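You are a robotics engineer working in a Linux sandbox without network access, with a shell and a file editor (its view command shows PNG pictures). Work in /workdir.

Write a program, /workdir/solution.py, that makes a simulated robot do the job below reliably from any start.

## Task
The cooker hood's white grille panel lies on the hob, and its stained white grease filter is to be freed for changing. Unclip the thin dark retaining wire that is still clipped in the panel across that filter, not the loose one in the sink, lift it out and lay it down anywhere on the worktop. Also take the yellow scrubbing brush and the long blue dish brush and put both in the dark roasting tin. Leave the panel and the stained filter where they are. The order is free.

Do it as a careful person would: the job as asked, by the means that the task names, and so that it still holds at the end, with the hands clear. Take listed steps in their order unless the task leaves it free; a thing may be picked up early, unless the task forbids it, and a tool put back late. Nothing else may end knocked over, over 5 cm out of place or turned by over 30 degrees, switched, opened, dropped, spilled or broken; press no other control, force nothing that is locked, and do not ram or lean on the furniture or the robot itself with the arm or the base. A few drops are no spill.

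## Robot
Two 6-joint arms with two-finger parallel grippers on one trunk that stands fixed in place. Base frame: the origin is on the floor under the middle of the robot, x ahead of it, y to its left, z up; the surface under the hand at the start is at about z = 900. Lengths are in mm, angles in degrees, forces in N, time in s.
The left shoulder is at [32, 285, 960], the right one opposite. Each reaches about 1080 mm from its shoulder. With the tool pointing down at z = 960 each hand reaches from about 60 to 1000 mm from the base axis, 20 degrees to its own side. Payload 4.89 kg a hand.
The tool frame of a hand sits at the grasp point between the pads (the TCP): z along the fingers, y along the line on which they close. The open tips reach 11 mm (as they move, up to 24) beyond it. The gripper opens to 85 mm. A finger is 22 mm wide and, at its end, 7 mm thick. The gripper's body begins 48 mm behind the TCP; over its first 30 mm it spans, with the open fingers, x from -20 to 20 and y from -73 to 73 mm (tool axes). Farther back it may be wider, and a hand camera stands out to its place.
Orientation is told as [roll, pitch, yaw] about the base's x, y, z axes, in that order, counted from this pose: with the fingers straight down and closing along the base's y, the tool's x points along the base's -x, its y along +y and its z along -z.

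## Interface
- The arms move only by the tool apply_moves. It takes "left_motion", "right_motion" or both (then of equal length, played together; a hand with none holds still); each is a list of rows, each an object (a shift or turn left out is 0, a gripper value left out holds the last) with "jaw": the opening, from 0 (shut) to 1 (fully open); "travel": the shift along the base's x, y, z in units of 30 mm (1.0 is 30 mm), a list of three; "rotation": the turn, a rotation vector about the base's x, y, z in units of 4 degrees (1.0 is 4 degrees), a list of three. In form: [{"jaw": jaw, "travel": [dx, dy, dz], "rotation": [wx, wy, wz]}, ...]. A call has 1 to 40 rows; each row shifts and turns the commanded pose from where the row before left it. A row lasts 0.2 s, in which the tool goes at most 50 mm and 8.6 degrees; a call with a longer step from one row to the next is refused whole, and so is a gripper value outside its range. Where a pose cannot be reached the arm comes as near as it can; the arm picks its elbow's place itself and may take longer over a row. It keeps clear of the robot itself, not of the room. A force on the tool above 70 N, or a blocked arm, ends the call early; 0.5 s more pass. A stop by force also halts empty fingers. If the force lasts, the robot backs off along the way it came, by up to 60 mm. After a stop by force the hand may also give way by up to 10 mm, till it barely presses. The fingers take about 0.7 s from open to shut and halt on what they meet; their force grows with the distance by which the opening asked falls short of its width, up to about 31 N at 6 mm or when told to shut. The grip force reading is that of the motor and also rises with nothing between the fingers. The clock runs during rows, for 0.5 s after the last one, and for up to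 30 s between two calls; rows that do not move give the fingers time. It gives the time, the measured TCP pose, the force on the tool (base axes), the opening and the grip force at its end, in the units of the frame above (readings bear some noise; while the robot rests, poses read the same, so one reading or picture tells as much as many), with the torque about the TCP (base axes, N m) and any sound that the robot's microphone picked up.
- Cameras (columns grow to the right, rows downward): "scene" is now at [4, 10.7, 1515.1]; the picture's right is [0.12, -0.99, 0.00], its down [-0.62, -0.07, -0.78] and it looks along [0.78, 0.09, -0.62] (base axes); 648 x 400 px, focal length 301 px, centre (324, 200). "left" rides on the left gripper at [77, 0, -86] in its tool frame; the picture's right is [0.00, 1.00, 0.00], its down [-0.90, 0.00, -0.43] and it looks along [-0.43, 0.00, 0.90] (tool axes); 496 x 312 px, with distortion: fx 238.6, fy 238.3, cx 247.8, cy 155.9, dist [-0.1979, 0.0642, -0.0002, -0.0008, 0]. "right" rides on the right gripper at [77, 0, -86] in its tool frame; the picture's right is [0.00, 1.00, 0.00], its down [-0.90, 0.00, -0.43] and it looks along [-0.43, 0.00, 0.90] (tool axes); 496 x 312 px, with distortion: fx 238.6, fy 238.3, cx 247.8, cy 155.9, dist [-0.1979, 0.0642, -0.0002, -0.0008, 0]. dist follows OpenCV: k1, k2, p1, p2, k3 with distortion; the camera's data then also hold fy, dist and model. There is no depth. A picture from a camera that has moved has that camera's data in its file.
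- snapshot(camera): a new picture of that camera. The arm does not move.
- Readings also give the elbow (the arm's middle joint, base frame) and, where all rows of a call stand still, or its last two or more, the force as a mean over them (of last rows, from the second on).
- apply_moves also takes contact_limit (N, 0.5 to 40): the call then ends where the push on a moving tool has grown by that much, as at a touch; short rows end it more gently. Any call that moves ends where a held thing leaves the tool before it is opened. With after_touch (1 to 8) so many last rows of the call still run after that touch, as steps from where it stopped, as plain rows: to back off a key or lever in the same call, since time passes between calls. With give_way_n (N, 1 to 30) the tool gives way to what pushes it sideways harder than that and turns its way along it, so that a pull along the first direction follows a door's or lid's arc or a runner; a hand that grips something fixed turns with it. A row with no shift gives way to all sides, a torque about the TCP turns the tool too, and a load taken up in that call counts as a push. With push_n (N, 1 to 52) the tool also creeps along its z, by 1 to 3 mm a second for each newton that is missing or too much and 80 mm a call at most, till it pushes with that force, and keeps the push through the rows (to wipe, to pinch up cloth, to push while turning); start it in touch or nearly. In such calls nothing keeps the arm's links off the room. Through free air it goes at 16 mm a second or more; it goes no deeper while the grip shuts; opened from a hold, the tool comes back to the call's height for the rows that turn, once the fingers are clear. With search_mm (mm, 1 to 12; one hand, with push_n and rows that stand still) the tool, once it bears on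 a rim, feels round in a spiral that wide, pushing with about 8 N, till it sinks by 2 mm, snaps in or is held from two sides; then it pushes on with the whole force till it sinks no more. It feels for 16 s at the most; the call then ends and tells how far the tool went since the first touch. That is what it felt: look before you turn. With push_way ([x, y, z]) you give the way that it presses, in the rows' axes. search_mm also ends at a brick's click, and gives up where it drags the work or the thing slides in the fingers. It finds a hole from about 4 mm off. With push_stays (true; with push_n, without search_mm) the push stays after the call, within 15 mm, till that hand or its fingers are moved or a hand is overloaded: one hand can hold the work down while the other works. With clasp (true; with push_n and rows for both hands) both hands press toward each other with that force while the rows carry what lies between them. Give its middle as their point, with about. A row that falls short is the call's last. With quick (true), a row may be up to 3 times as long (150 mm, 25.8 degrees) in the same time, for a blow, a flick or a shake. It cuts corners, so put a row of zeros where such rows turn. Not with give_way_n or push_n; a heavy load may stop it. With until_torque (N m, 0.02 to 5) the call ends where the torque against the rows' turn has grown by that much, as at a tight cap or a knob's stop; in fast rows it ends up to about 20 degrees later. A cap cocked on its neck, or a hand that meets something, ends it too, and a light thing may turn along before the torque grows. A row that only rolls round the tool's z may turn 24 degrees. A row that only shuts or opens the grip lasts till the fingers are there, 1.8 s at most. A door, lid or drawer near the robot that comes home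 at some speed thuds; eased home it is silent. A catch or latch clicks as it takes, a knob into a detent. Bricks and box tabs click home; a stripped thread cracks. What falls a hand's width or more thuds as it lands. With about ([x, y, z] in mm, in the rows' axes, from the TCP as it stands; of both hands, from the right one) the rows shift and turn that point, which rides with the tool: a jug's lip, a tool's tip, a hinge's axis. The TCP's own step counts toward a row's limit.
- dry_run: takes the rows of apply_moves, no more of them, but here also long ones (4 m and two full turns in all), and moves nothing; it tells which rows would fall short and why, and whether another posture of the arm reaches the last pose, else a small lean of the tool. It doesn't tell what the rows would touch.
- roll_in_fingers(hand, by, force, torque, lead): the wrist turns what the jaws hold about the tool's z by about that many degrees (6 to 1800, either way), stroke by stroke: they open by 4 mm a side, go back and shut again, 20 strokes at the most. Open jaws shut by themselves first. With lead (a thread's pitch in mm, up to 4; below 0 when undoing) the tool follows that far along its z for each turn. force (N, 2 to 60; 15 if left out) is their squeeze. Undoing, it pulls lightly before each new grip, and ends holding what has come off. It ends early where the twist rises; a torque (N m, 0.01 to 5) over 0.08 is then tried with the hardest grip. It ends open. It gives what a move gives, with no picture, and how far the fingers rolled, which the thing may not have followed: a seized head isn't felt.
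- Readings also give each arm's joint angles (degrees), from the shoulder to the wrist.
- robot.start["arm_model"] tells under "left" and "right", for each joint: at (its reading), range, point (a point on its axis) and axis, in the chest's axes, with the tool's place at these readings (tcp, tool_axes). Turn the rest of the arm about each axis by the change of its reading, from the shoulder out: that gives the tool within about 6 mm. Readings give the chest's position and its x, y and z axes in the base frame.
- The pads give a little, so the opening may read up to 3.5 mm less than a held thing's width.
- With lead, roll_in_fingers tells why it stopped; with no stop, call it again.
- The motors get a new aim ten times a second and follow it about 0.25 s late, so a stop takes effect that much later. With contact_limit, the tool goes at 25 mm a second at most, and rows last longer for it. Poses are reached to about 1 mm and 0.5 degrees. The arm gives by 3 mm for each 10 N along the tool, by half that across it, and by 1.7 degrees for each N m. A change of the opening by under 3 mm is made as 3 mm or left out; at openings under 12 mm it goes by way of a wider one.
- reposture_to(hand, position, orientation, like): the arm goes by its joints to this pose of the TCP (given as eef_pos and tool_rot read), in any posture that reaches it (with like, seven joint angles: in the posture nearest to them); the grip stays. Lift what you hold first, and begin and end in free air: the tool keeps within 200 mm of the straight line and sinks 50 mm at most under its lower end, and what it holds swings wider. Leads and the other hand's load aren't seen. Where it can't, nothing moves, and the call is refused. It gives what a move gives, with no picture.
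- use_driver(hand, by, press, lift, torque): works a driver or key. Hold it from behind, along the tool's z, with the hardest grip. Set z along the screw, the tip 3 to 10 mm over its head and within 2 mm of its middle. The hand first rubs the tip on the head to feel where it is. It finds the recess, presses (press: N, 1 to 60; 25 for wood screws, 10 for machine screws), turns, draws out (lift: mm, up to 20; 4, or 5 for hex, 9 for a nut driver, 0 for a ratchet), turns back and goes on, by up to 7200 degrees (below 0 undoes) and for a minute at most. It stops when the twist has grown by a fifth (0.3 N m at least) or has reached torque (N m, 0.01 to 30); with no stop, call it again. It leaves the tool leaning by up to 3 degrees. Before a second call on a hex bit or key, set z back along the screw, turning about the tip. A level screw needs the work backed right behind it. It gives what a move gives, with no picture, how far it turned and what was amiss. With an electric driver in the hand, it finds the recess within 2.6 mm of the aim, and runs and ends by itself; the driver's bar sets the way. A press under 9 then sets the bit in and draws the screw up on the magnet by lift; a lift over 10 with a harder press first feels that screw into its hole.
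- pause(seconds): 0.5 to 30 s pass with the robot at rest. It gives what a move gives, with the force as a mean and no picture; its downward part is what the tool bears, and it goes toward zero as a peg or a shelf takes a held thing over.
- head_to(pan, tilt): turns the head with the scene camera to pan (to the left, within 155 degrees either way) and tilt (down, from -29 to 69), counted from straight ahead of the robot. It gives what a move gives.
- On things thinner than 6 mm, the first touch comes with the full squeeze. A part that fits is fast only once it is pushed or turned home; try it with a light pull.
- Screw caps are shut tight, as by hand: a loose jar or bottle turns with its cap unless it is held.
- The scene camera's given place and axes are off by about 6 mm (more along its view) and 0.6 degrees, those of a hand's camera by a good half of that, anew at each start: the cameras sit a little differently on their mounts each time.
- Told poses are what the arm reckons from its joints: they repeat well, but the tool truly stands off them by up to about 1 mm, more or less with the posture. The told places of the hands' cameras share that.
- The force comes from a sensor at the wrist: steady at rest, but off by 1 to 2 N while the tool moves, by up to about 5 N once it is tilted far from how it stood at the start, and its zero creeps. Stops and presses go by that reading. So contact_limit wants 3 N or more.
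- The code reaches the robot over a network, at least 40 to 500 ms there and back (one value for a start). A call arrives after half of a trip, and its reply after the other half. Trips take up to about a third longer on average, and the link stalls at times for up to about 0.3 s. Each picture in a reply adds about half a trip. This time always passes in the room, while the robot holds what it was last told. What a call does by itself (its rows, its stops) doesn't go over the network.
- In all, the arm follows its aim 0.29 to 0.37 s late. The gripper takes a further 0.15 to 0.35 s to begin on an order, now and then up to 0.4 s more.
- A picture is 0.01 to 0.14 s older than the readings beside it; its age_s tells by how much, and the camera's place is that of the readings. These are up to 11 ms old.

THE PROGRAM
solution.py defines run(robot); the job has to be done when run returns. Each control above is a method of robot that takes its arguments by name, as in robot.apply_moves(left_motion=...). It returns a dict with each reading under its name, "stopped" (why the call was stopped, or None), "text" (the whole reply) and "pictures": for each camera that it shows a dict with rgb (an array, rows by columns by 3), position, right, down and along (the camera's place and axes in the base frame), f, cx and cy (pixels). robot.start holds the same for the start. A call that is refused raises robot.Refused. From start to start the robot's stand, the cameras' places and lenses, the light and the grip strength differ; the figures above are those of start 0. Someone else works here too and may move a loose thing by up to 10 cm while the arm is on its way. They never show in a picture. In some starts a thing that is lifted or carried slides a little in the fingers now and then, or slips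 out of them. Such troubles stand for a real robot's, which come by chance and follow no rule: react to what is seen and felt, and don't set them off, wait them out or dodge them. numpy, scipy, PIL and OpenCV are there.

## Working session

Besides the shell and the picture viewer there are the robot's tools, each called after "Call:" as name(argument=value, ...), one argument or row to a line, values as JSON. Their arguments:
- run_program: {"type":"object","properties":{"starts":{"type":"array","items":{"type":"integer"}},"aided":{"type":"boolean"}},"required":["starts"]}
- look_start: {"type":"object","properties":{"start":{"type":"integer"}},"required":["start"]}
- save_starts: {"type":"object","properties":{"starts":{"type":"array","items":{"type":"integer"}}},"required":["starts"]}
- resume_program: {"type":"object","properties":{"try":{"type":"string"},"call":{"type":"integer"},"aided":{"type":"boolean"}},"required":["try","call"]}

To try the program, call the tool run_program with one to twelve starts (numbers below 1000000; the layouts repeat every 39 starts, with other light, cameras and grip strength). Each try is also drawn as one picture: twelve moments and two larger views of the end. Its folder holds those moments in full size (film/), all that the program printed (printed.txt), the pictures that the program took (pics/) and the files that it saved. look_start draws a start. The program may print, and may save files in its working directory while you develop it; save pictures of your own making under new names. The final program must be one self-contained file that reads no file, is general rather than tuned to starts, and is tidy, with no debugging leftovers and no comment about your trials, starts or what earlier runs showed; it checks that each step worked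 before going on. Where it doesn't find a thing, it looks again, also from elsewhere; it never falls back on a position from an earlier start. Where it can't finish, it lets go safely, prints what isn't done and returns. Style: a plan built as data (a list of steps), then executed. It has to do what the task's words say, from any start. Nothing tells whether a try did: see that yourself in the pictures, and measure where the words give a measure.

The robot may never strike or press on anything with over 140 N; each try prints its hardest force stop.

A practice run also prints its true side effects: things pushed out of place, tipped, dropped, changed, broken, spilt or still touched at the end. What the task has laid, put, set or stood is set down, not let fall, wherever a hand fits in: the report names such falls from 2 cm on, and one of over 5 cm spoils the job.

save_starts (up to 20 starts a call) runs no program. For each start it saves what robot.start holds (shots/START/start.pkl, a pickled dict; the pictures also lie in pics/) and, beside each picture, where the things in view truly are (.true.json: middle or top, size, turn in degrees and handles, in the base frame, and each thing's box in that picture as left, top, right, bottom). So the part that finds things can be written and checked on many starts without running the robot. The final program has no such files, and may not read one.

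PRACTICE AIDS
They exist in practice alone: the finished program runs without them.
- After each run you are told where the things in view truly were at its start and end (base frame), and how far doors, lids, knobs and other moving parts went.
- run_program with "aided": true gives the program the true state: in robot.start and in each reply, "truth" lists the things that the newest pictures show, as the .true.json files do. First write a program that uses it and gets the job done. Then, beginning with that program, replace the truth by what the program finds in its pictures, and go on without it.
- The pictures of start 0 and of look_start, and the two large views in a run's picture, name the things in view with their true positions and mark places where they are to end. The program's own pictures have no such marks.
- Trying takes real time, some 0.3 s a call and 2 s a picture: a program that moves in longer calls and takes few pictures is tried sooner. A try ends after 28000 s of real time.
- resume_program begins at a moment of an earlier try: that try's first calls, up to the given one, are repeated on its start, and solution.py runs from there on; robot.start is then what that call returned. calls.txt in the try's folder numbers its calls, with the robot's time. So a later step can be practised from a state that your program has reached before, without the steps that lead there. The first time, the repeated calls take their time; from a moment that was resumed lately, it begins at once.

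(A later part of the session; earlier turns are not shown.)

Call:
run_program(
  starts=[100,101,102,103,104,105,106,107,108,109,110,111],
)

```text
start 100: the program ran to its end; ended at 235 s after 103 calls; force stops 0; side effects: none; picture: runs/025_start100/film.png
truly, at the start (base frame, mm): hood grille panel middle [882.0, 0.0, 998.0], turned -90.0 degrees; scrubbing brush middle [837.0, -120.0, 991.0], turned 0.0 degrees; roasting tin middle [505.0, 200.0, 932.0], turned -90.0 degrees; dish brush middle [917.0, -167.0, 990.0], turned -92.0 degrees
truly, at the end (base frame, mm): hood grille panel middle [882.0, 1.0, 998.0], turned -90.0 degrees; scrubbing brush middle [456.0, 198.0, 946.0], turned 90.0 degrees; roasting tin middle [505.0, 200.0, 932.0], turned -90.0 degrees; dish brush middle [560.0, 195.0, 924.0], turned -91.0 degrees
truly, parts that move: oven mode dial turns from 0 (shut) to 270 (open) degrees: 0 at the start, 0 to 0 on the way, 0 at the end; left slide bolt slides from 0 (shut) to 12 (open) mm: 0 at the start, 0 to 0 on the way, -0 at the end; spray trigger turns from 0 (shut) to 20 (open) degrees: -0 at the start, -0 to -0 on the way, -0 at the end; back left knob turns from 0 (shut) to 170 (open) degrees: 0 at the start, 0 to 0 on the way, 0 at the end; back right knob turns from 0 (shut) to 170 (open) degrees: 0 at the start, 0 to 0 on the way, 0 at the end; front right knob turns from 0 (shut) to 170 (open) degrees: 0 at the start, 0 to 0 on the way, 0 at the end; front left knob turns from 0 (shut) to 170 (open) degrees: 0 at the start, 0 to 0 on the way, 0 at the end; top drawer unit drawer slides from 0 (shut) to 475 (open) mm: 0 at the start, 0 to 0 on the way, 0 at the end
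Done. cpu 21

start 101: the program ran to its end; ended at 280 s after 103 calls; force stops 0; side effects: none; picture: runs/025_start101/film.png
truly, at the start (base frame, mm): hood grille panel middle [932.0, 0.0, 998.0], turned -90.0 degrees; scrubbing brush middle [887.0, -120.0, 991.0], turned 0.0 degrees; roasting tin middle [555.0, 200.0, 932.0], turned -90.0 degrees; dish brush middle [967.0, -167.0, 990.0], turned -92.0 degrees; front left knob middle [765.0, -262.0, 920.0], turned to 0.0 degrees (shut 0.0, open 170.0); front right knob middle [843.0, -262.0, 920.0], turned to 0.0 degrees (shut 0.0, open 170.0); oven temperature dial middle [397.0, -198.0, 806.0], turned to 0.0 degrees (shut 0.0, open 260.0)
truly, at the end (base frame, mm): hood grille panel middle [932.0, 1.0, 998.0], turned -90.0 degrees; scrubbing brush middle [507.0, 196.0, 946.0], turned -87.0 degrees; roasting tin middle [555.0, 200.0, 932.0], turned -90.0 degrees; dish brush middle [605.0, 201.0, 924.0], turned -90.0 degrees
truly, parts that move: front left knob turns from 0 (shut) to 170 (open) degrees: 0 at the start, 0 to 0 on the way, 0 at the end; front right knob turns from 0 (shut) to 170 (open) degrees: 0 at the start, 0 to 0 on the way, 0 at the end; oven temperature dial turns from 0 (shut) to 260 (open) degrees: 0 at the start, 0 to 0 on the way, 0 at the end; oven mode dial turns from 0 (shut) to 270 (open) degrees: 0 at the start, 0 to 0 on the way, 0 at the end; left slide bolt slides from 0 (shut) to 12 (open) mm: 0 at the start, 0 to 0 on the way, 0 at the end; spray trigger turns from 0 (shut) to 20 (open) degrees: -0 at the start, -0 to -0 on the way, -0 at the end; back left knob turns from 0 (shut) to 170 (open) degrees: 0 at the start, 0 to 0 on the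 way, 0 at the end; top drawer unit drawer slides from 0 (shut) to 475 (open) mm: 0 at the start, 0 to 0 on the way, 0 at the end
Done. cpu 21

start 102: the program ran to its end; ended at 237 s after 103 calls; force stops 0; side effects: none; picture: runs/025_start102/film.png
truly, at the start (base frame, mm): hood grille panel middle [882.0, 0.0, 998.0], turned -90.0 degrees; scrubbing brush middle [837.0, -120.0, 991.0], turned 0.0 degrees; roasting tin middle [505.0, 200.0, 932.0], turned -90.0 degrees; dish brush middle [917.0, -167.0, 990.0], turned -92.0 degrees; front left knob middle [715.0, -262.0, 920.0], turned to 0.0 degrees (shut 0.0, open 170.0); oven temperature dial middle [347.0, -198.0, 806.0], turned to 0.0 degrees (shut 0.0, open 260.0)
truly, at the end (base frame, mm): hood grille panel middle [882.0, 0.0, 998.0], turned -90.0 degrees; scrubbing brush middle [462.0, 194.0, 946.0], turned -87.0 degrees; roasting tin middle [505.0, 200.0, 932.0], turned -90.0 degrees; dish brush middle [562.0, 196.0, 924.0], turned -87.0 degrees
truly, parts that move: front left knob turns from 0 (shut) to 170 (open) degrees: 0 at the start, 0 to 0 on the way, 0 at the end; oven temperature dial turns from 0 (shut) to 260 (open) degrees: 0 at the start, 0 to 0 on the way, 0 at the end; left slide bolt slides from 0 (shut) to 12 (open) mm: 0 at the start, 0 to 0 on the way, 0 at the end; spray trigger turns from 0 (shut) to 20 (open) degrees: -0 at the start, -0 to -0 on the way, -0 at the end; back left knob turns from 0 (shut) to 170 (open) degrees: 0 at the start, 0 to 0 on the way, 0 at the end; back right knob turns from 0 (shut) to 170 (open) degrees: 0 at the start, 0 to 0 on the way, 0 at the end; front right knob turns from 0 (shut) to 170 (open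) degrees: 0 at the start, 0 to 0 on the way, 0 at the end; oven mode dial turns from 0 (shut) to 270 (open) degrees: 0 at the start, 0 to 0 on the way, 0 at the end
Done. cpu 21

start 103: the program ran to its end; ended at 248 s after 104 calls; force stops 0; side effects: none; picture: runs/025_start103/film.png
truly, at the start (base frame, mm): hood grille panel middle [932.0, 0.0, 998.0], turned -90.0 degrees; scrubbing brush middle [887.0, -120.0, 991.0], turned 0.0 degrees; roasting tin middle [555.0, 200.0, 932.0], turned -90.0 degrees; dish brush middle [967.0, -167.0, 990.0], turned -92.0 degrees; oven mode dial middle [397.0, 142.0, 806.0], turned to 0.0 degrees (shut 0.0, open 270.0); oven temperature dial middle [397.0, -198.0, 806.0], turned to 0.0 degrees (shut 0.0, open 260.0)
truly, at the end (base frame, mm): hood grille panel middle [932.0, 0.0, 998.0], turned -90.0 degrees; scrubbing brush middle [510.0, 196.0, 946.0], turned 90.0 degrees; roasting tin middle [555.0, 200.0, 932.0], turned -90.0 degrees; dish brush middle [611.0, 193.0, 924.0], turned -92.0 degrees
truly, parts that move: oven mode dial turns from 0 (shut) to 270 (open) degrees: 0 at the start, 0 to 0 on the way, 0 at the end; oven temperature dial turns from 0 (shut) to 260 (open) degrees: 0 at the start, 0 to 0 on the way, 0 at the end; front left knob turns from 0 (shut) to 170 (open) degrees: 0 at the start, 0 to 0 on the way, 0 at the end; left slide bolt slides from 0 (shut) to 12 (open) mm: 0 at the start, 0 to 0 on the way, 0 at the end; spray trigger turns from 0 (shut) to 20 (open) degrees: -0 at the start, -0 to -0 on the way, -0 at the end; back left knob turns from 0 (shut) to 170 (open) degrees: 0 at the start, 0 to 0 on the way, 0 at the end; front right knob turns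 from 0 (shut) to 170 (open) degrees: 0 at the start, 0 to 0 on the way, 0 at the end; top drawer unit drawer slides from 0 (shut) to 475 (open) mm: 0 at the start, 0 to 0 on the way, 0 at the end
Done. cpu 21

start 104: the program ran to its end; ended at 242 s after 105 calls; force stops 0; side effects: none; picture: runs/025_start104/film.png
truly, at the start (base frame, mm): hood grille panel middle [882.0, 0.0, 998.0], turned -90.0 degrees; scrubbing brush middle [837.0, -120.0, 991.0], turned 0.0 degrees; roasting tin middle [505.0, 200.0, 932.0], turned -90.0 degrees; dish brush middle [917.0, -167.0, 990.0], turned -92.0 degrees; front left knob middle [715.0, -262.0, 920.0], turned to 0.0 degrees (shut 0.0, open 170.0); oven temperature dial middle [347.0, -198.0, 806.0], turned to 0.0 degrees (shut 0.0, open 260.0)
truly, at the end (base frame, mm): hood grille panel middle [883.0, 1.0, 998.0], turned -90.0 degrees; scrubbing brush middle [461.0, 195.0, 946.0], turned 90.0 degrees; roasting tin middle [505.0, 200.0, 932.0], turned -90.0 degrees; dish brush middle [563.0, 193.0, 924.0], turned -90.0 degrees
truly, parts that move: front left knob turns from 0 (shut) to 170 (open) degrees: 0 at the start, 0 to 0 on the way, 0 at the end; oven temperature dial turns from 0 (shut) to 260 (open) degrees: 0 at the start, 0 to 0 on the way, 0 at the end; left slide bolt slides from 0 (shut) to 12 (open) mm: 0 at the start, 0 to 0 on the way, -0 at the end; spray trigger turns from 0 (shut) to 20 (open) degrees: -0 at the start, -0 to -0 on the way, -0 at the end; back left knob turns from 0 (shut) to 170 (open) degrees: 0 at the start, 0 to 0 on the way, 0 at the end; back right knob turns from 0 (shut) to 170 (open) degrees: 0 at the start, 0 to 0 on the way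, 0 at the end; front right knob turns from 0 (shut) to 170 (open) degrees: 0 at the start, 0 to 0 on the way, 0 at the end; oven mode dial turns from 0 (shut) to 270 (open) degrees: 0 at the start, 0 to 0 on the way, 0 at the end
Done. cpu 21

start 105: the program ran to its end; ended at 241 s after 105 calls; force stops 0; side effects: none; picture: runs/025_start105/film.png
truly, at the start (base frame, mm): hood grille panel middle [932.0, 0.0, 998.0], turned -90.0 degrees; scrubbing brush middle [887.0, -120.0, 991.0], turned 0.0 degrees; roasting tin middle [555.0, 200.0, 932.0], turned -90.0 degrees; dish brush middle [967.0, -167.0, 990.0], turned -92.0 degrees; front left knob middle [765.0, -262.0, 920.0], turned to 0.0 degrees (shut 0.0, open 170.0); front right knob middle [843.0, -262.0, 920.0], turned to 0.0 degrees (shut 0.0, open 170.0); oven mode dial middle [397.0, 142.0, 806.0], turned to 0.0 degrees (shut 0.0, open 270.0)
truly, at the end (base frame, mm): hood grille panel middle [932.0, 0.0, 998.0], turned -90.0 degrees; scrubbing brush middle [509.0, 192.0, 946.0], turned -90.0 degrees; roasting tin middle [555.0, 200.0, 932.0], turned -90.0 degrees; dish brush middle [610.0, 193.0, 924.0], turned -92.0 degrees
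truly, parts that move: front left knob turns from 0 (shut) to 170 (open) degrees: 0 at the start, 0 to 0 on the way, 0 at the end; front right knob turns from 0 (shut) to 170 (open) degrees: 0 at the start, 0 to 0 on the way, 0 at the end; oven mode dial turns from 0 (shut) to 270 (open) degrees: 0 at the start, 0 to 0 on the way, 0 at the end; left slide bolt slides from 0 (shut) to 12 (open) mm: 0 at the start, 0 to 0 on the way, 0 at the end; spray trigger turns from 0 (shut) to 20 (open) degrees: -0 at the start, -0 to -0 on the way, -0 at the end; back left knob turns from 0 (shut) to 170 (open) degrees: 0 at the start, 0 to 0 on the way, 0 at the end; top drawer unit drawer slides from 0 (shut) to 475 (open) mm: 0 at the start, 0 to 0 on the way, 0 at the end; oven temperature dial turns from 0 (shut) to 260 (open) degrees: 0 at the start, 0 to 0 on the way, 0 at the end
Done. cpu 20

start 106: the program ran to its end; ended at 259 s after 104 calls; force stops 0; side effects: none; picture: runs/025_start106/film.png
truly, at the start (base frame, mm): hood grille panel middle [882.0, 0.0, 998.0], turned -90.0 degrees; scrubbing brush middle [837.0, -120.0, 991.0], turned 0.0 degrees; roasting tin middle [505.0, 200.0, 932.0], turned -90.0 degrees; dish brush middle [917.0, -167.0, 990.0], turned -92.0 degrees; oven temperature dial middle [347.0, -198.0, 806.0], turned to 0.0 degrees (shut 0.0, open 260.0)
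truly, at the end (base frame, mm): hood grille panel middle [882.0, 0.0, 998.0], turned -90.0 degrees; scrubbing brush middle [459.0, 195.0, 946.0], turned 90.0 degrees; roasting tin middle [505.0, 200.0, 932.0], turned -90.0 degrees; dish brush middle [559.0, 191.0, 924.0], turned -91.0 degrees
truly, parts that move: oven temperature dial turns from 0 (shut) to 260 (open) degrees: 0 at the start, 0 to 0 on the way, 0 at the end; front left knob turns from 0 (shut) to 170 (open) degrees: 0 at the start, 0 to 0 on the way, 0 at the end; left slide bolt slides from 0 (shut) to 12 (open) mm: 0 at the start, 0 to 0 on the way, -0 at the end; spray trigger turns from 0 (shut) to 20 (open) degrees: -0 at the start, -0 to -0 on the way, -0 at the end; back left knob turns from 0 (shut) to 170 (open) degrees: 0 at the start, 0 to 0 on the way, 0 at the end; back right knob turns from 0 (shut) to 170 (open) degrees: 0 at the start, 0 to 0 on the way, 0 at the end; front right knob turns from 0 (shut) to 170 (open) degrees: 0 at the start, 0 to 0 on the way, 0 at the end; oven mode dial turns from 0 (shut) to 270 (open) degrees: 0 at the start, 0 to 0 on the way, 0 at the end
Done. cpu 20

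start 107: the program ran to its end; ended at 245 s after 105 calls; force stops 0; side effects: none; picture: runs/025_start107/film.png
truly, at the start (base frame, mm): hood grille panel middle [932.0, 0.0, 998.0], turned -90.0 degrees; scrubbing brush middle [887.0, -120.0, 991.0], turned 0.0 degrees; roasting tin middle [555.0, 200.0, 932.0], turned -90.0 degrees; dish brush middle [967.0, -167.0, 990.0], turned -92.0 degrees
truly, at the end (base frame, mm): hood grille panel middle [932.0, 0.0, 998.0], turned -90.0 degrees; scrubbing brush middle [515.0, 197.0, 946.0], turned 91.0 degrees; roasting tin middle [555.0, 200.0, 932.0], turned -90.0 degrees; dish brush middle [620.0, 189.0, 924.0], turned -93.0 degrees
truly, parts that move: oven mode dial turns from 0 (shut) to 270 (open) degrees: 0 at the start, 0 to 0 on the way, 0 at the end; front left knob turns from 0 (shut) to 170 (open) degrees: 0 at the start, 0 to 0 on the way, 0 at the end; left slide bolt slides from 0 (shut) to 12 (open) mm: 0 at the start, 0 to 0 on the way, 0 at the end; spray trigger turns from 0 (shut) to 20 (open) degrees: -0 at the start, -0 to -0 on the way, -0 at the end; back left knob turns from 0 (shut) to 170 (open) degrees: 0 at the start, 0 to 0 on the way, 0 at the end; front right knob turns from 0 (shut) to 170 (open) degrees: 0 at the start, 0 to 0 on the way, 0 at the end; top drawer unit drawer slides from 0 (shut) to 475 (open) mm: 0 at the start, 0 to 0 on the way, 0 at the end; oven temperature dial turns from 0 (shut) to 260 (open) degrees: 0 at the start, 0 to 0 on the way, 0 at the end
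Done. cpu 20

start 108: the program ran to its end; ended at 224 s after 105 calls; force stops 0; side effects: none; picture: runs/025_start108/film.png
truly, at the start (base frame, mm): hood grille panel middle [882.0, 0.0, 998.0], turned -90.0 degrees; scrubbing brush middle [837.0, -120.0, 991.0], turned 0.0 degrees; roasting tin middle [505.0, 200.0, 932.0], turned -90.0 degrees; dish brush middle [917.0, -167.0, 990.0], turned -92.0 degrees; front left knob middle [715.0, -262.0, 920.0], turned to 0.0 degrees (shut 0.0, open 170.0); oven temperature dial middle [347.0, -198.0, 806.0], turned to 0.0 degrees (shut 0.0, open 260.0)
truly, at the end (base frame, mm): hood grille panel middle [883.0, 1.0, 998.0], turned -90.0 degrees; scrubbing brush middle [455.0, 195.0, 946.0], turned 89.0 degrees; roasting tin middle [505.0, 200.0, 932.0], turned -90.0 degrees; dish brush middle [556.0, 192.0, 924.0], turned -90.0 degrees
truly, parts that move: front left knob turns from 0 (shut) to 170 (open) degrees: 0 at the start, 0 to 0 on the way, 0 at the end; oven temperature dial turns from 0 (shut) to 260 (open) degrees: 0 at the start, 0 to 0 on the way, 0 at the end; oven mode dial turns from 0 (shut) to 270 (open) degrees: 0 at the start, 0 to 0 on the way, 0 at the end; spray trigger turns from 0 (shut) to 20 (open) degrees: -0 at the start, -0 to -0 on the way, -0 at the end; left slide bolt slides from 0 (shut) to 12 (open) mm: 0 at the start, 0 to 0 on the way, -0 at the end; back left knob turns from 0 (shut) to 170 (open) degrees: 0 at the start, 0 to 0 on the way, 0 at the end; back right knob turns from 0 (shut) to 170 (open) degrees: 0 at the start, 0 to 0 on the way, 0 at the end; front right knob turns from 0 (shut) to 170 (open) degrees: 0 at the start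, 0 to 0 on the way, 0 at the end
Done. cpu 20

start 109: the program ran to its end; ended at 321 s after 125 calls; force stops 0; side effects: none; picture: runs/025_start109/film.png
truly, at the start (base frame, mm): hood grille panel middle [932.0, 0.0, 998.0], turned -90.0 degrees; scrubbing brush middle [887.0, -120.0, 991.0], turned 0.0 degrees; roasting tin middle [555.0, 200.0, 932.0], turned -90.0 degrees; dish brush middle [967.0, -167.0, 990.0], turned -92.0 degrees; oven mode dial middle [397.0, 142.0, 806.0], turned to 0.0 degrees (shut 0.0, open 270.0)
truly, at the end (base frame, mm): hood grille panel middle [933.0, 0.0, 998.0], turned -90.0 degrees; scrubbing brush middle [510.0, 191.0, 946.0], turned -85.0 degrees; roasting tin middle [555.0, 200.0, 932.0], turned -90.0 degrees; dish brush middle [609.0, 201.0, 924.0], turned -88.0 degrees
truly, parts that move: oven mode dial turns from 0 (shut) to 270 (open) degrees: 0 at the start, 0 to 0 on the way, 0 at the end; left slide bolt slides from 0 (shut) to 12 (open) mm: 0 at the start, 0 to 0 on the way, 0 at the end; spray trigger turns from 0 (shut) to 20 (open) degrees: -0 at the start, -0 to -0 on the way, -0 at the end; back left knob turns from 0 (shut) to 170 (open) degrees: 0 at the start, 0 to 0 on the way, 0 at the end; back right knob turns from 0 (shut) to 170 (open) degrees: 0 at the start, 0 to 0 on the way, 0 at the end; front right knob turns from 0 (shut) to 170 (open) degrees: 0 at the start, 0 to 0 on the way, 0 at the end; top drawer unit drawer slides from 0 (shut) to 475 (open) mm: 0 at the start, 0 to 0 on the way, 0 at the end; right slide bolt slides from 0 (shut) to 12 (open) mm: 0 at the start, 0 to 0 on the way, 0 at the end
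put the scrubbing brush in the tin: it slipped out of the fingers
Done. cpu 24

start 110: the program ran to its end; ended at 260 s after 103 calls; force stops 0; side effects: none; picture: runs/025_start110/film.png
truly, at the start (base frame, mm): hood grille panel middle [882.0, 0.0, 998.0], turned -90.0 degrees; scrubbing brush middle [837.0, -120.0, 991.0], turned 0.0 degrees; roasting tin middle [505.0, 200.0, 932.0], turned -90.0 degrees; dish brush middle [917.0, -167.0, 990.0], turned -92.0 degrees; oven mode dial middle [347.0, 142.0, 806.0], turned to 0.0 degrees (shut 0.0, open 270.0)
truly, at the end (base frame, mm): hood grille panel middle [883.0, 1.0, 998.0], turned -90.0 degrees; scrubbing brush middle [461.0, 198.0, 946.0], turned 90.0 degrees; roasting tin middle [505.0, 200.0, 932.0], turned -90.0 degrees; dish brush middle [562.0, 195.0, 924.0], turned -91.0 degrees
truly, parts that move: oven mode dial turns from 0 (shut) to 270 (open) degrees: 0 at the start, 0 to 0 on the way, 0 at the end; left slide bolt slides from 0 (shut) to 12 (open) mm: 0 at the start, 0 to 0 on the way, -0 at the end; spray trigger turns from 0 (shut) to 20 (open) degrees: -0 at the start, -0 to -0 on the way, -0 at the end; back left knob turns from 0 (shut) to 170 (open) degrees: 0 at the start, 0 to 0 on the way, 0 at the end; back right knob turns from 0 (shut) to 170 (open) degrees: 0 at the start, 0 to 0 on the way, 0 at the end; front right knob turns from 0 (shut) to 170 (open) degrees: 0 at the start, 0 to 0 on the way, 0 at the end; front left knob turns from 0 (shut) to 170 (open) degrees: 0 at the start, 0 to 0 on the way, 0 at the end; top drawer unit drawer slides from 0 (shut) to 475 (open) mm: 0 at the start, 0 to 0 on the way, 0 at the end
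Done. cpu 21

start 111: the program ran to its end; ended at 356 s after 158 calls; force stops 0; side effects: none; picture: runs/025_start111/film.png
truly, at the start (base frame, mm): hood grille panel middle [932.0, 0.0, 998.0], turned -90.0 degrees; scrubbing brush middle [887.0, -120.0, 991.0], turned 0.0 degrees; roasting tin middle [555.0, 200.0, 932.0], turned -90.0 degrees; dish brush middle [967.0, -167.0, 990.0], turned -92.0 degrees; oven mode dial middle [397.0, 142.0, 806.0], turned to 0.0 degrees (shut 0.0, open 270.0)
truly, at the end (base frame, mm): hood grille panel middle [932.0, 0.0, 998.0], turned -90.0 degrees; scrubbing brush middle [510.0, 203.0, 946.0], turned 87.0 degrees; roasting tin middle [555.0, 200.0, 932.0], turned -90.0 degrees; dish brush middle [610.0, 196.0, 924.0], turned -97.0 degrees
truly, parts that move: oven mode dial turns from 0 (shut) to 270 (open) degrees: 0 at the start, 0 to 0 on the way, 0 at the end; front left knob turns from 0 (shut) to 170 (open) degrees: 0 at the start, 0 to 0 on the way, 0 at the end; left slide bolt slides from 0 (shut) to 12 (open) mm: 0 at the start, 0 to 0 on the way, -0 at the end; spray trigger turns from 0 (shut) to 20 (open) degrees: -0 at the start, -0 to -0 on the way, -0 at the end; back left knob turns from 0 (shut) to 170 (open) degrees: 0 at the start, 0 to 0 on the way, 0 at the end; front right knob turns from 0 (shut) to 170 (open) degrees: 0 at the start, 0 to 0 on the way, 0 at the end; top drawer unit drawer slides from 0 (shut) to 475 (open) mm: 0 at the start, 0 to 0 on the way, 0 at the end; oven temperature dial turns from 0 (shut) to 260 (open) degrees: 0 at the start, 0 to 0 on the way, 0 at the end
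put the scrubbing brush in the tin: the scrubbing brush is out of reach
put the scrubbing brush in the tin: the scrubbing brush is out of reach
put the scrubbing brush in the tin: the scrubbing brush is out of reach
put the scrubbing brush in the tin: the scrubbing brush is out of reach
put the scrubbing brush in the tin: the scrubbing brush is out of reach
Done. cpu 36
```

```bash
cd /workdir && ls && wc -l src/*.py && cat runs/025_start111/log.txt | cut -c1-220 | head -100
```

```text
aid1.py
base.py
cam.py
cases.py
crop.py
dev.py
ed.py
feat.py
hull.py
hull2.py
lg.sh
mk.sh
mk_final.sh
mk_test.py
mont.py
pics
runs
scen.py
shape.py
sheet.py
shots
sm.sh
solution.py
src
src_v1
src_v2
start0
t_br.py
t_cal.py
t_cal2.py
t_col.py
t_f.py
t_far.py
t_far2.py
t_fit.py
t_flt.py
t_pl.py
t_sp.py
t_tin.py
t_tin2.py
t_w.py
t_wt.py
t_y.py
t_z.py
tab.py
tab.txt
v
  253 src/a_geo.py
  180 src/b_brush.py
   95 src/c_wire.py
  212 src/d_arm.py
  237 src/e_plan.py
  379 src/f_job.py
   35 src/z_debug.py
 1391 total
   STEP find_filter_and_tin
l t2.8 [ 290.4  469.5 1319.7] l[-0.2 -0.2] tw-0 F[ 0.  -0.2  0. ] o85.3 0.1   
r t5.7 [ 330.3 -340.2 1319.3] l[ 0.1 -0. ] tw0 F[-0.4  0.2  0. ] o85.3 0.0   
   PIC 1 scene
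   tin score 0.76 [554. 203. 900.]
   STEP true_head_camera
r t11.9 [ 479.5  202.9 1238.2] l[ -0.2 -11.8] tw-0 F[ 0.3 -1.2 -0.1] o85.3 0.0   
   PIC 2 right
   fingers 0.45 [ 7.3  2.  -1.7]
   tin score 0.71 [554. 200. 900.]
r t16.3 [ 329.8 -339.6 1321.1] l[ 0.2 -0.3] tw0 F[ 0.3 -0.2 -0.3] o85.3 0.1   
   PIC 3 scene
   tin score 0.82 [555. 201. 900.]
   head error [0. 3. 0.]
   PIC 4 scene
   tin score 0.82 [555. 198. 900.]
r t22.6 [ 884.6 -126.1 1162.5] l[-17.2 -27.9] tw-31 F[ 1.4 -2.  -0.2] o85.3 0.0   
   PIC 5 right
   fingers 0.47 [ 6.7  2.  -1.7]
r t25.8 [ 907.1 -234.1 1179.5] l[ 11.7 -20.9] tw29 F[ 1.2 -2.1  0.1] o85.3 0.0   
   PIC 6 right
   fingers 0.61 [ 7.3  2.  -1.7]
   fit dish brush 0.21 [ 965.3 -172.   989.8] [ 2.2 -9.1 88.2] 951.3
r t31.7 [ 329.1 -340.  1320.3] l[ 0.  -0.4] tw0 F[0.1 0.5 0.1] o85.3 0.1   
   PIC 7 scene
   tin score 0.83 [555. 198. 900.]
r t36.2 [ 816.6  -79.1 1179.5] l[-10.1 -21.2] tw-25 F[ 1.1 -1.7 -0.3] o85.3 0.0   
   PIC 8 right
   fingers 0.45 [ 7.   2.  -1.5]
r t39.4 [ 842.7 -159.5 1188.4] l[ 10.3 -15. ] tw34 F[ 1.2 -1.7 -0.1] o85.3 0.1   
   PIC 9 right
   fingers 0.59 [ 7.   2.  -1.5]
   fit scrubbing brush 0.27 [ 884.  -119.   991.1] [ 0.4 -0.5  0.6] 948.5
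   STEP locate_other_brush
   STEP find_grip
   STEP reach_for_brush
   grip (-18, 0, 27) [ 965.1 -182.7  993.4] [  5.  -17.3   0. ] 86.31
r t43.6 [ 941.6 -189.5 1069.2] l[  4.9 -17. ] tw86 F[ 1.2 -1.8  0.2] o37.7 0.1   
   PIC 10 right
   fit dish brush 0.34 [ 967.6 -173.2  987.4] [ 1.8 -8.9 88. ] 949.23
r t45.2 [ 949.7 -188.9 1048.2] l[  5.2 -17.6] tw87 F[ 0.9 -1.9  0.3] o37.7 0.0   
r t50.7 [ 967.3 -184.1  990.6] l[  5.1 -17.5] tw86 F[ 0.8 -2.   0.2] o37.7 0.0 {'contact_limit': 3.5}  
   STEP grip_brush
   PIC 11 right
   fit dish brush 0.6 [ 967.8 -173.9  987.4] [ 0.2 -8.9 88.4] 949.12
r t52.6 [ 967.4 -184.2  990.8] l[  4.8 -17.1] tw86 F[ 1.3 -2.   0.5] o17.9 34.5   
   STEP carry_brush
   PIC 12 scene
   tin score 0.82 [555. 195. 900.]
   place [607.8 177.8 930.8] [ -4.3 -16.9   0. ] 86.29 [1085, 1086, 1086, 1094, 1096, 1096, 1096, 1095, 1094, 1092, 1043, 1031, 1029, 1028, 1026, 1025, 1024, 1024]
r t62.1 [ 638.2  144.7 1024.4] l[ -4.  -17.2] tw86 F[ 0.9 -1.4 -0.4] o17.9 34.9   
r t63.5 [ 606.8  175.9 1024.3] l[ -4.  -17.3] tw86 F[ 0.7 -1.5 -0.3] o17.9 35.6   
   PIC 13 scene
   tin score 0.63 [555. 195. 900.]
   STEP set_brush_down
r t70.1 [608.2 177.4 931.9] l[ -4.3 -16.9] tw86 F[ 0.8 -1.   1.4] o17.9 34.4 {'contact_limit': 4.5} stopped in row 26 (right hand): the force on the tool changed by as mu 
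   PIC 14 scene
   tin score 0.71 [555. 195. 900.]
r t72.3 [608.3 177.4 933. ] l[ -4.4 -16.4] tw86 F[ 1.3 -1.4  2.5] o34.3 0.0   
r t74.0 [588.2 183.2 998.4] l[ -4.4 -16.5] tw86 F[ 0.5 -1.3 -0.3] o34.3 0.0   
r t79.2 [ 330.3 -340.3 1319.9] l[ 0.1 -0.1] tw0 F[0.  0.3 0. ] o34.3 0.0   
   PIC 15 scene
   tin score 0.8 [555. 198. 900.]
r t84.0 [ 536.8  176.4 1198.8] l[ 0.3 -5.8] tw5 F[ 0.2 -0.8  0.6] o85.3 0.0   
   PIC 16 right
   fingers 0.5 [ 7.   2.  -1.5]
r t87.2 [ 551.7  158.2 1197.9] l[ 5.5 -2.6] tw65 F[-0.2  0.1  0.5] o85.3 0.1   
   PIC 17 right
   fingers 0.52 [ 7.3  2.  -1.7]
   fit dish brush 0.48 [606.6 190.3 926.7] [-10.2   0.4  83.9] 902.9
r t92.0 [ 329.  -339.2 1318.8] l[0.2 0.3] tw-0 F[-0.2 -0.1 -0.1] o85.3 0.1   
   PIC 18 scene
   tin score 0.8 [555. 198. 900.]
r t96.5 [ 818.2  -80.1 1179.6] l[-10.6 -21.3] tw-25 F[ 1.5 -2.   0.1] o85.3 0.0   
   PIC 19 right
   fingers 0.44 [ 7.   2.  -1.5]
r t99.8 [ 842.9 -158.7 1188.8] l[ 10.6 -15.1] tw35 F[ 1.4 -1.6  0.2] o85.3 0.2   
   PIC 20 right
   fingers 0.6 [ 7.  2. -1.]
   fit scrubbing brush 0.35 [ 884.3 -118.9  990.5] [ 0.4 -0.1  0.7] 948.37
   STEP locate_other_brush
   STEP find_grip
   STEP reach_for_brush
   grip (-8, 0, 74) [ 879.8 -119.1 1022.5] [ 3.1 -8.5  0. ] 0.48
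r t103.8 [ 868.3 -123.6 1101.7] l[ 3.2 -8.6] tw0 F[ 0.3 -1.3 -0.1] o46.3 0.0   
   PIC 21 right
   fit scrubbing brush 0.37 [ 883.7 -119.1  991.6] [ 0.1 -1.1  0.4] 948.37
r t105.3 [ 869.7 -122.6 1082.7] l[ 3.2 -8.1] tw1 F[ 0.8 -1.1  0.6] o46.3 0.1   
r t110.8 [ 879.  -119.3 1023.5] l[ 2.7 -8.6] tw0 F[ 0.4 -1.1  0.4] o46.3 0.1 {'contact_limit': 3.5}  
   STEP grip_brush
   PIC 22 right
   fit scrubbing brush 0.73 [ 883.6 -119.2  991.8] [-0.  -1.1  0.7] 948.6
r t112.9 [ 879.  -119.4 1023.6] l[ 2.7 -8.6] tw0 F[ 0.2 -1.3  0.2] o25.5 35.0   
   STEP carry_brush
   PIC 23 scene
   tin score 0.81 [555. 198. 900.]
   place [509.  196.3 977.9] [ 7.7  2.2 -0. ] 86.62 [1072, 1072, 1072, 1072, 1072, 1072, 1072, 1073, 1073, 1073, 1073, 1073, 1073, 1073, 1072, 1071, 1071]
r t121.8 [ 508.   197.5 1069.8] l[7.8 2.5] tw86 F[ 0.5 -0.1 -1.2] o25.5 34.5   
   PIC 24 scene
   tin score 0.78 [564. 195. 900.]
```

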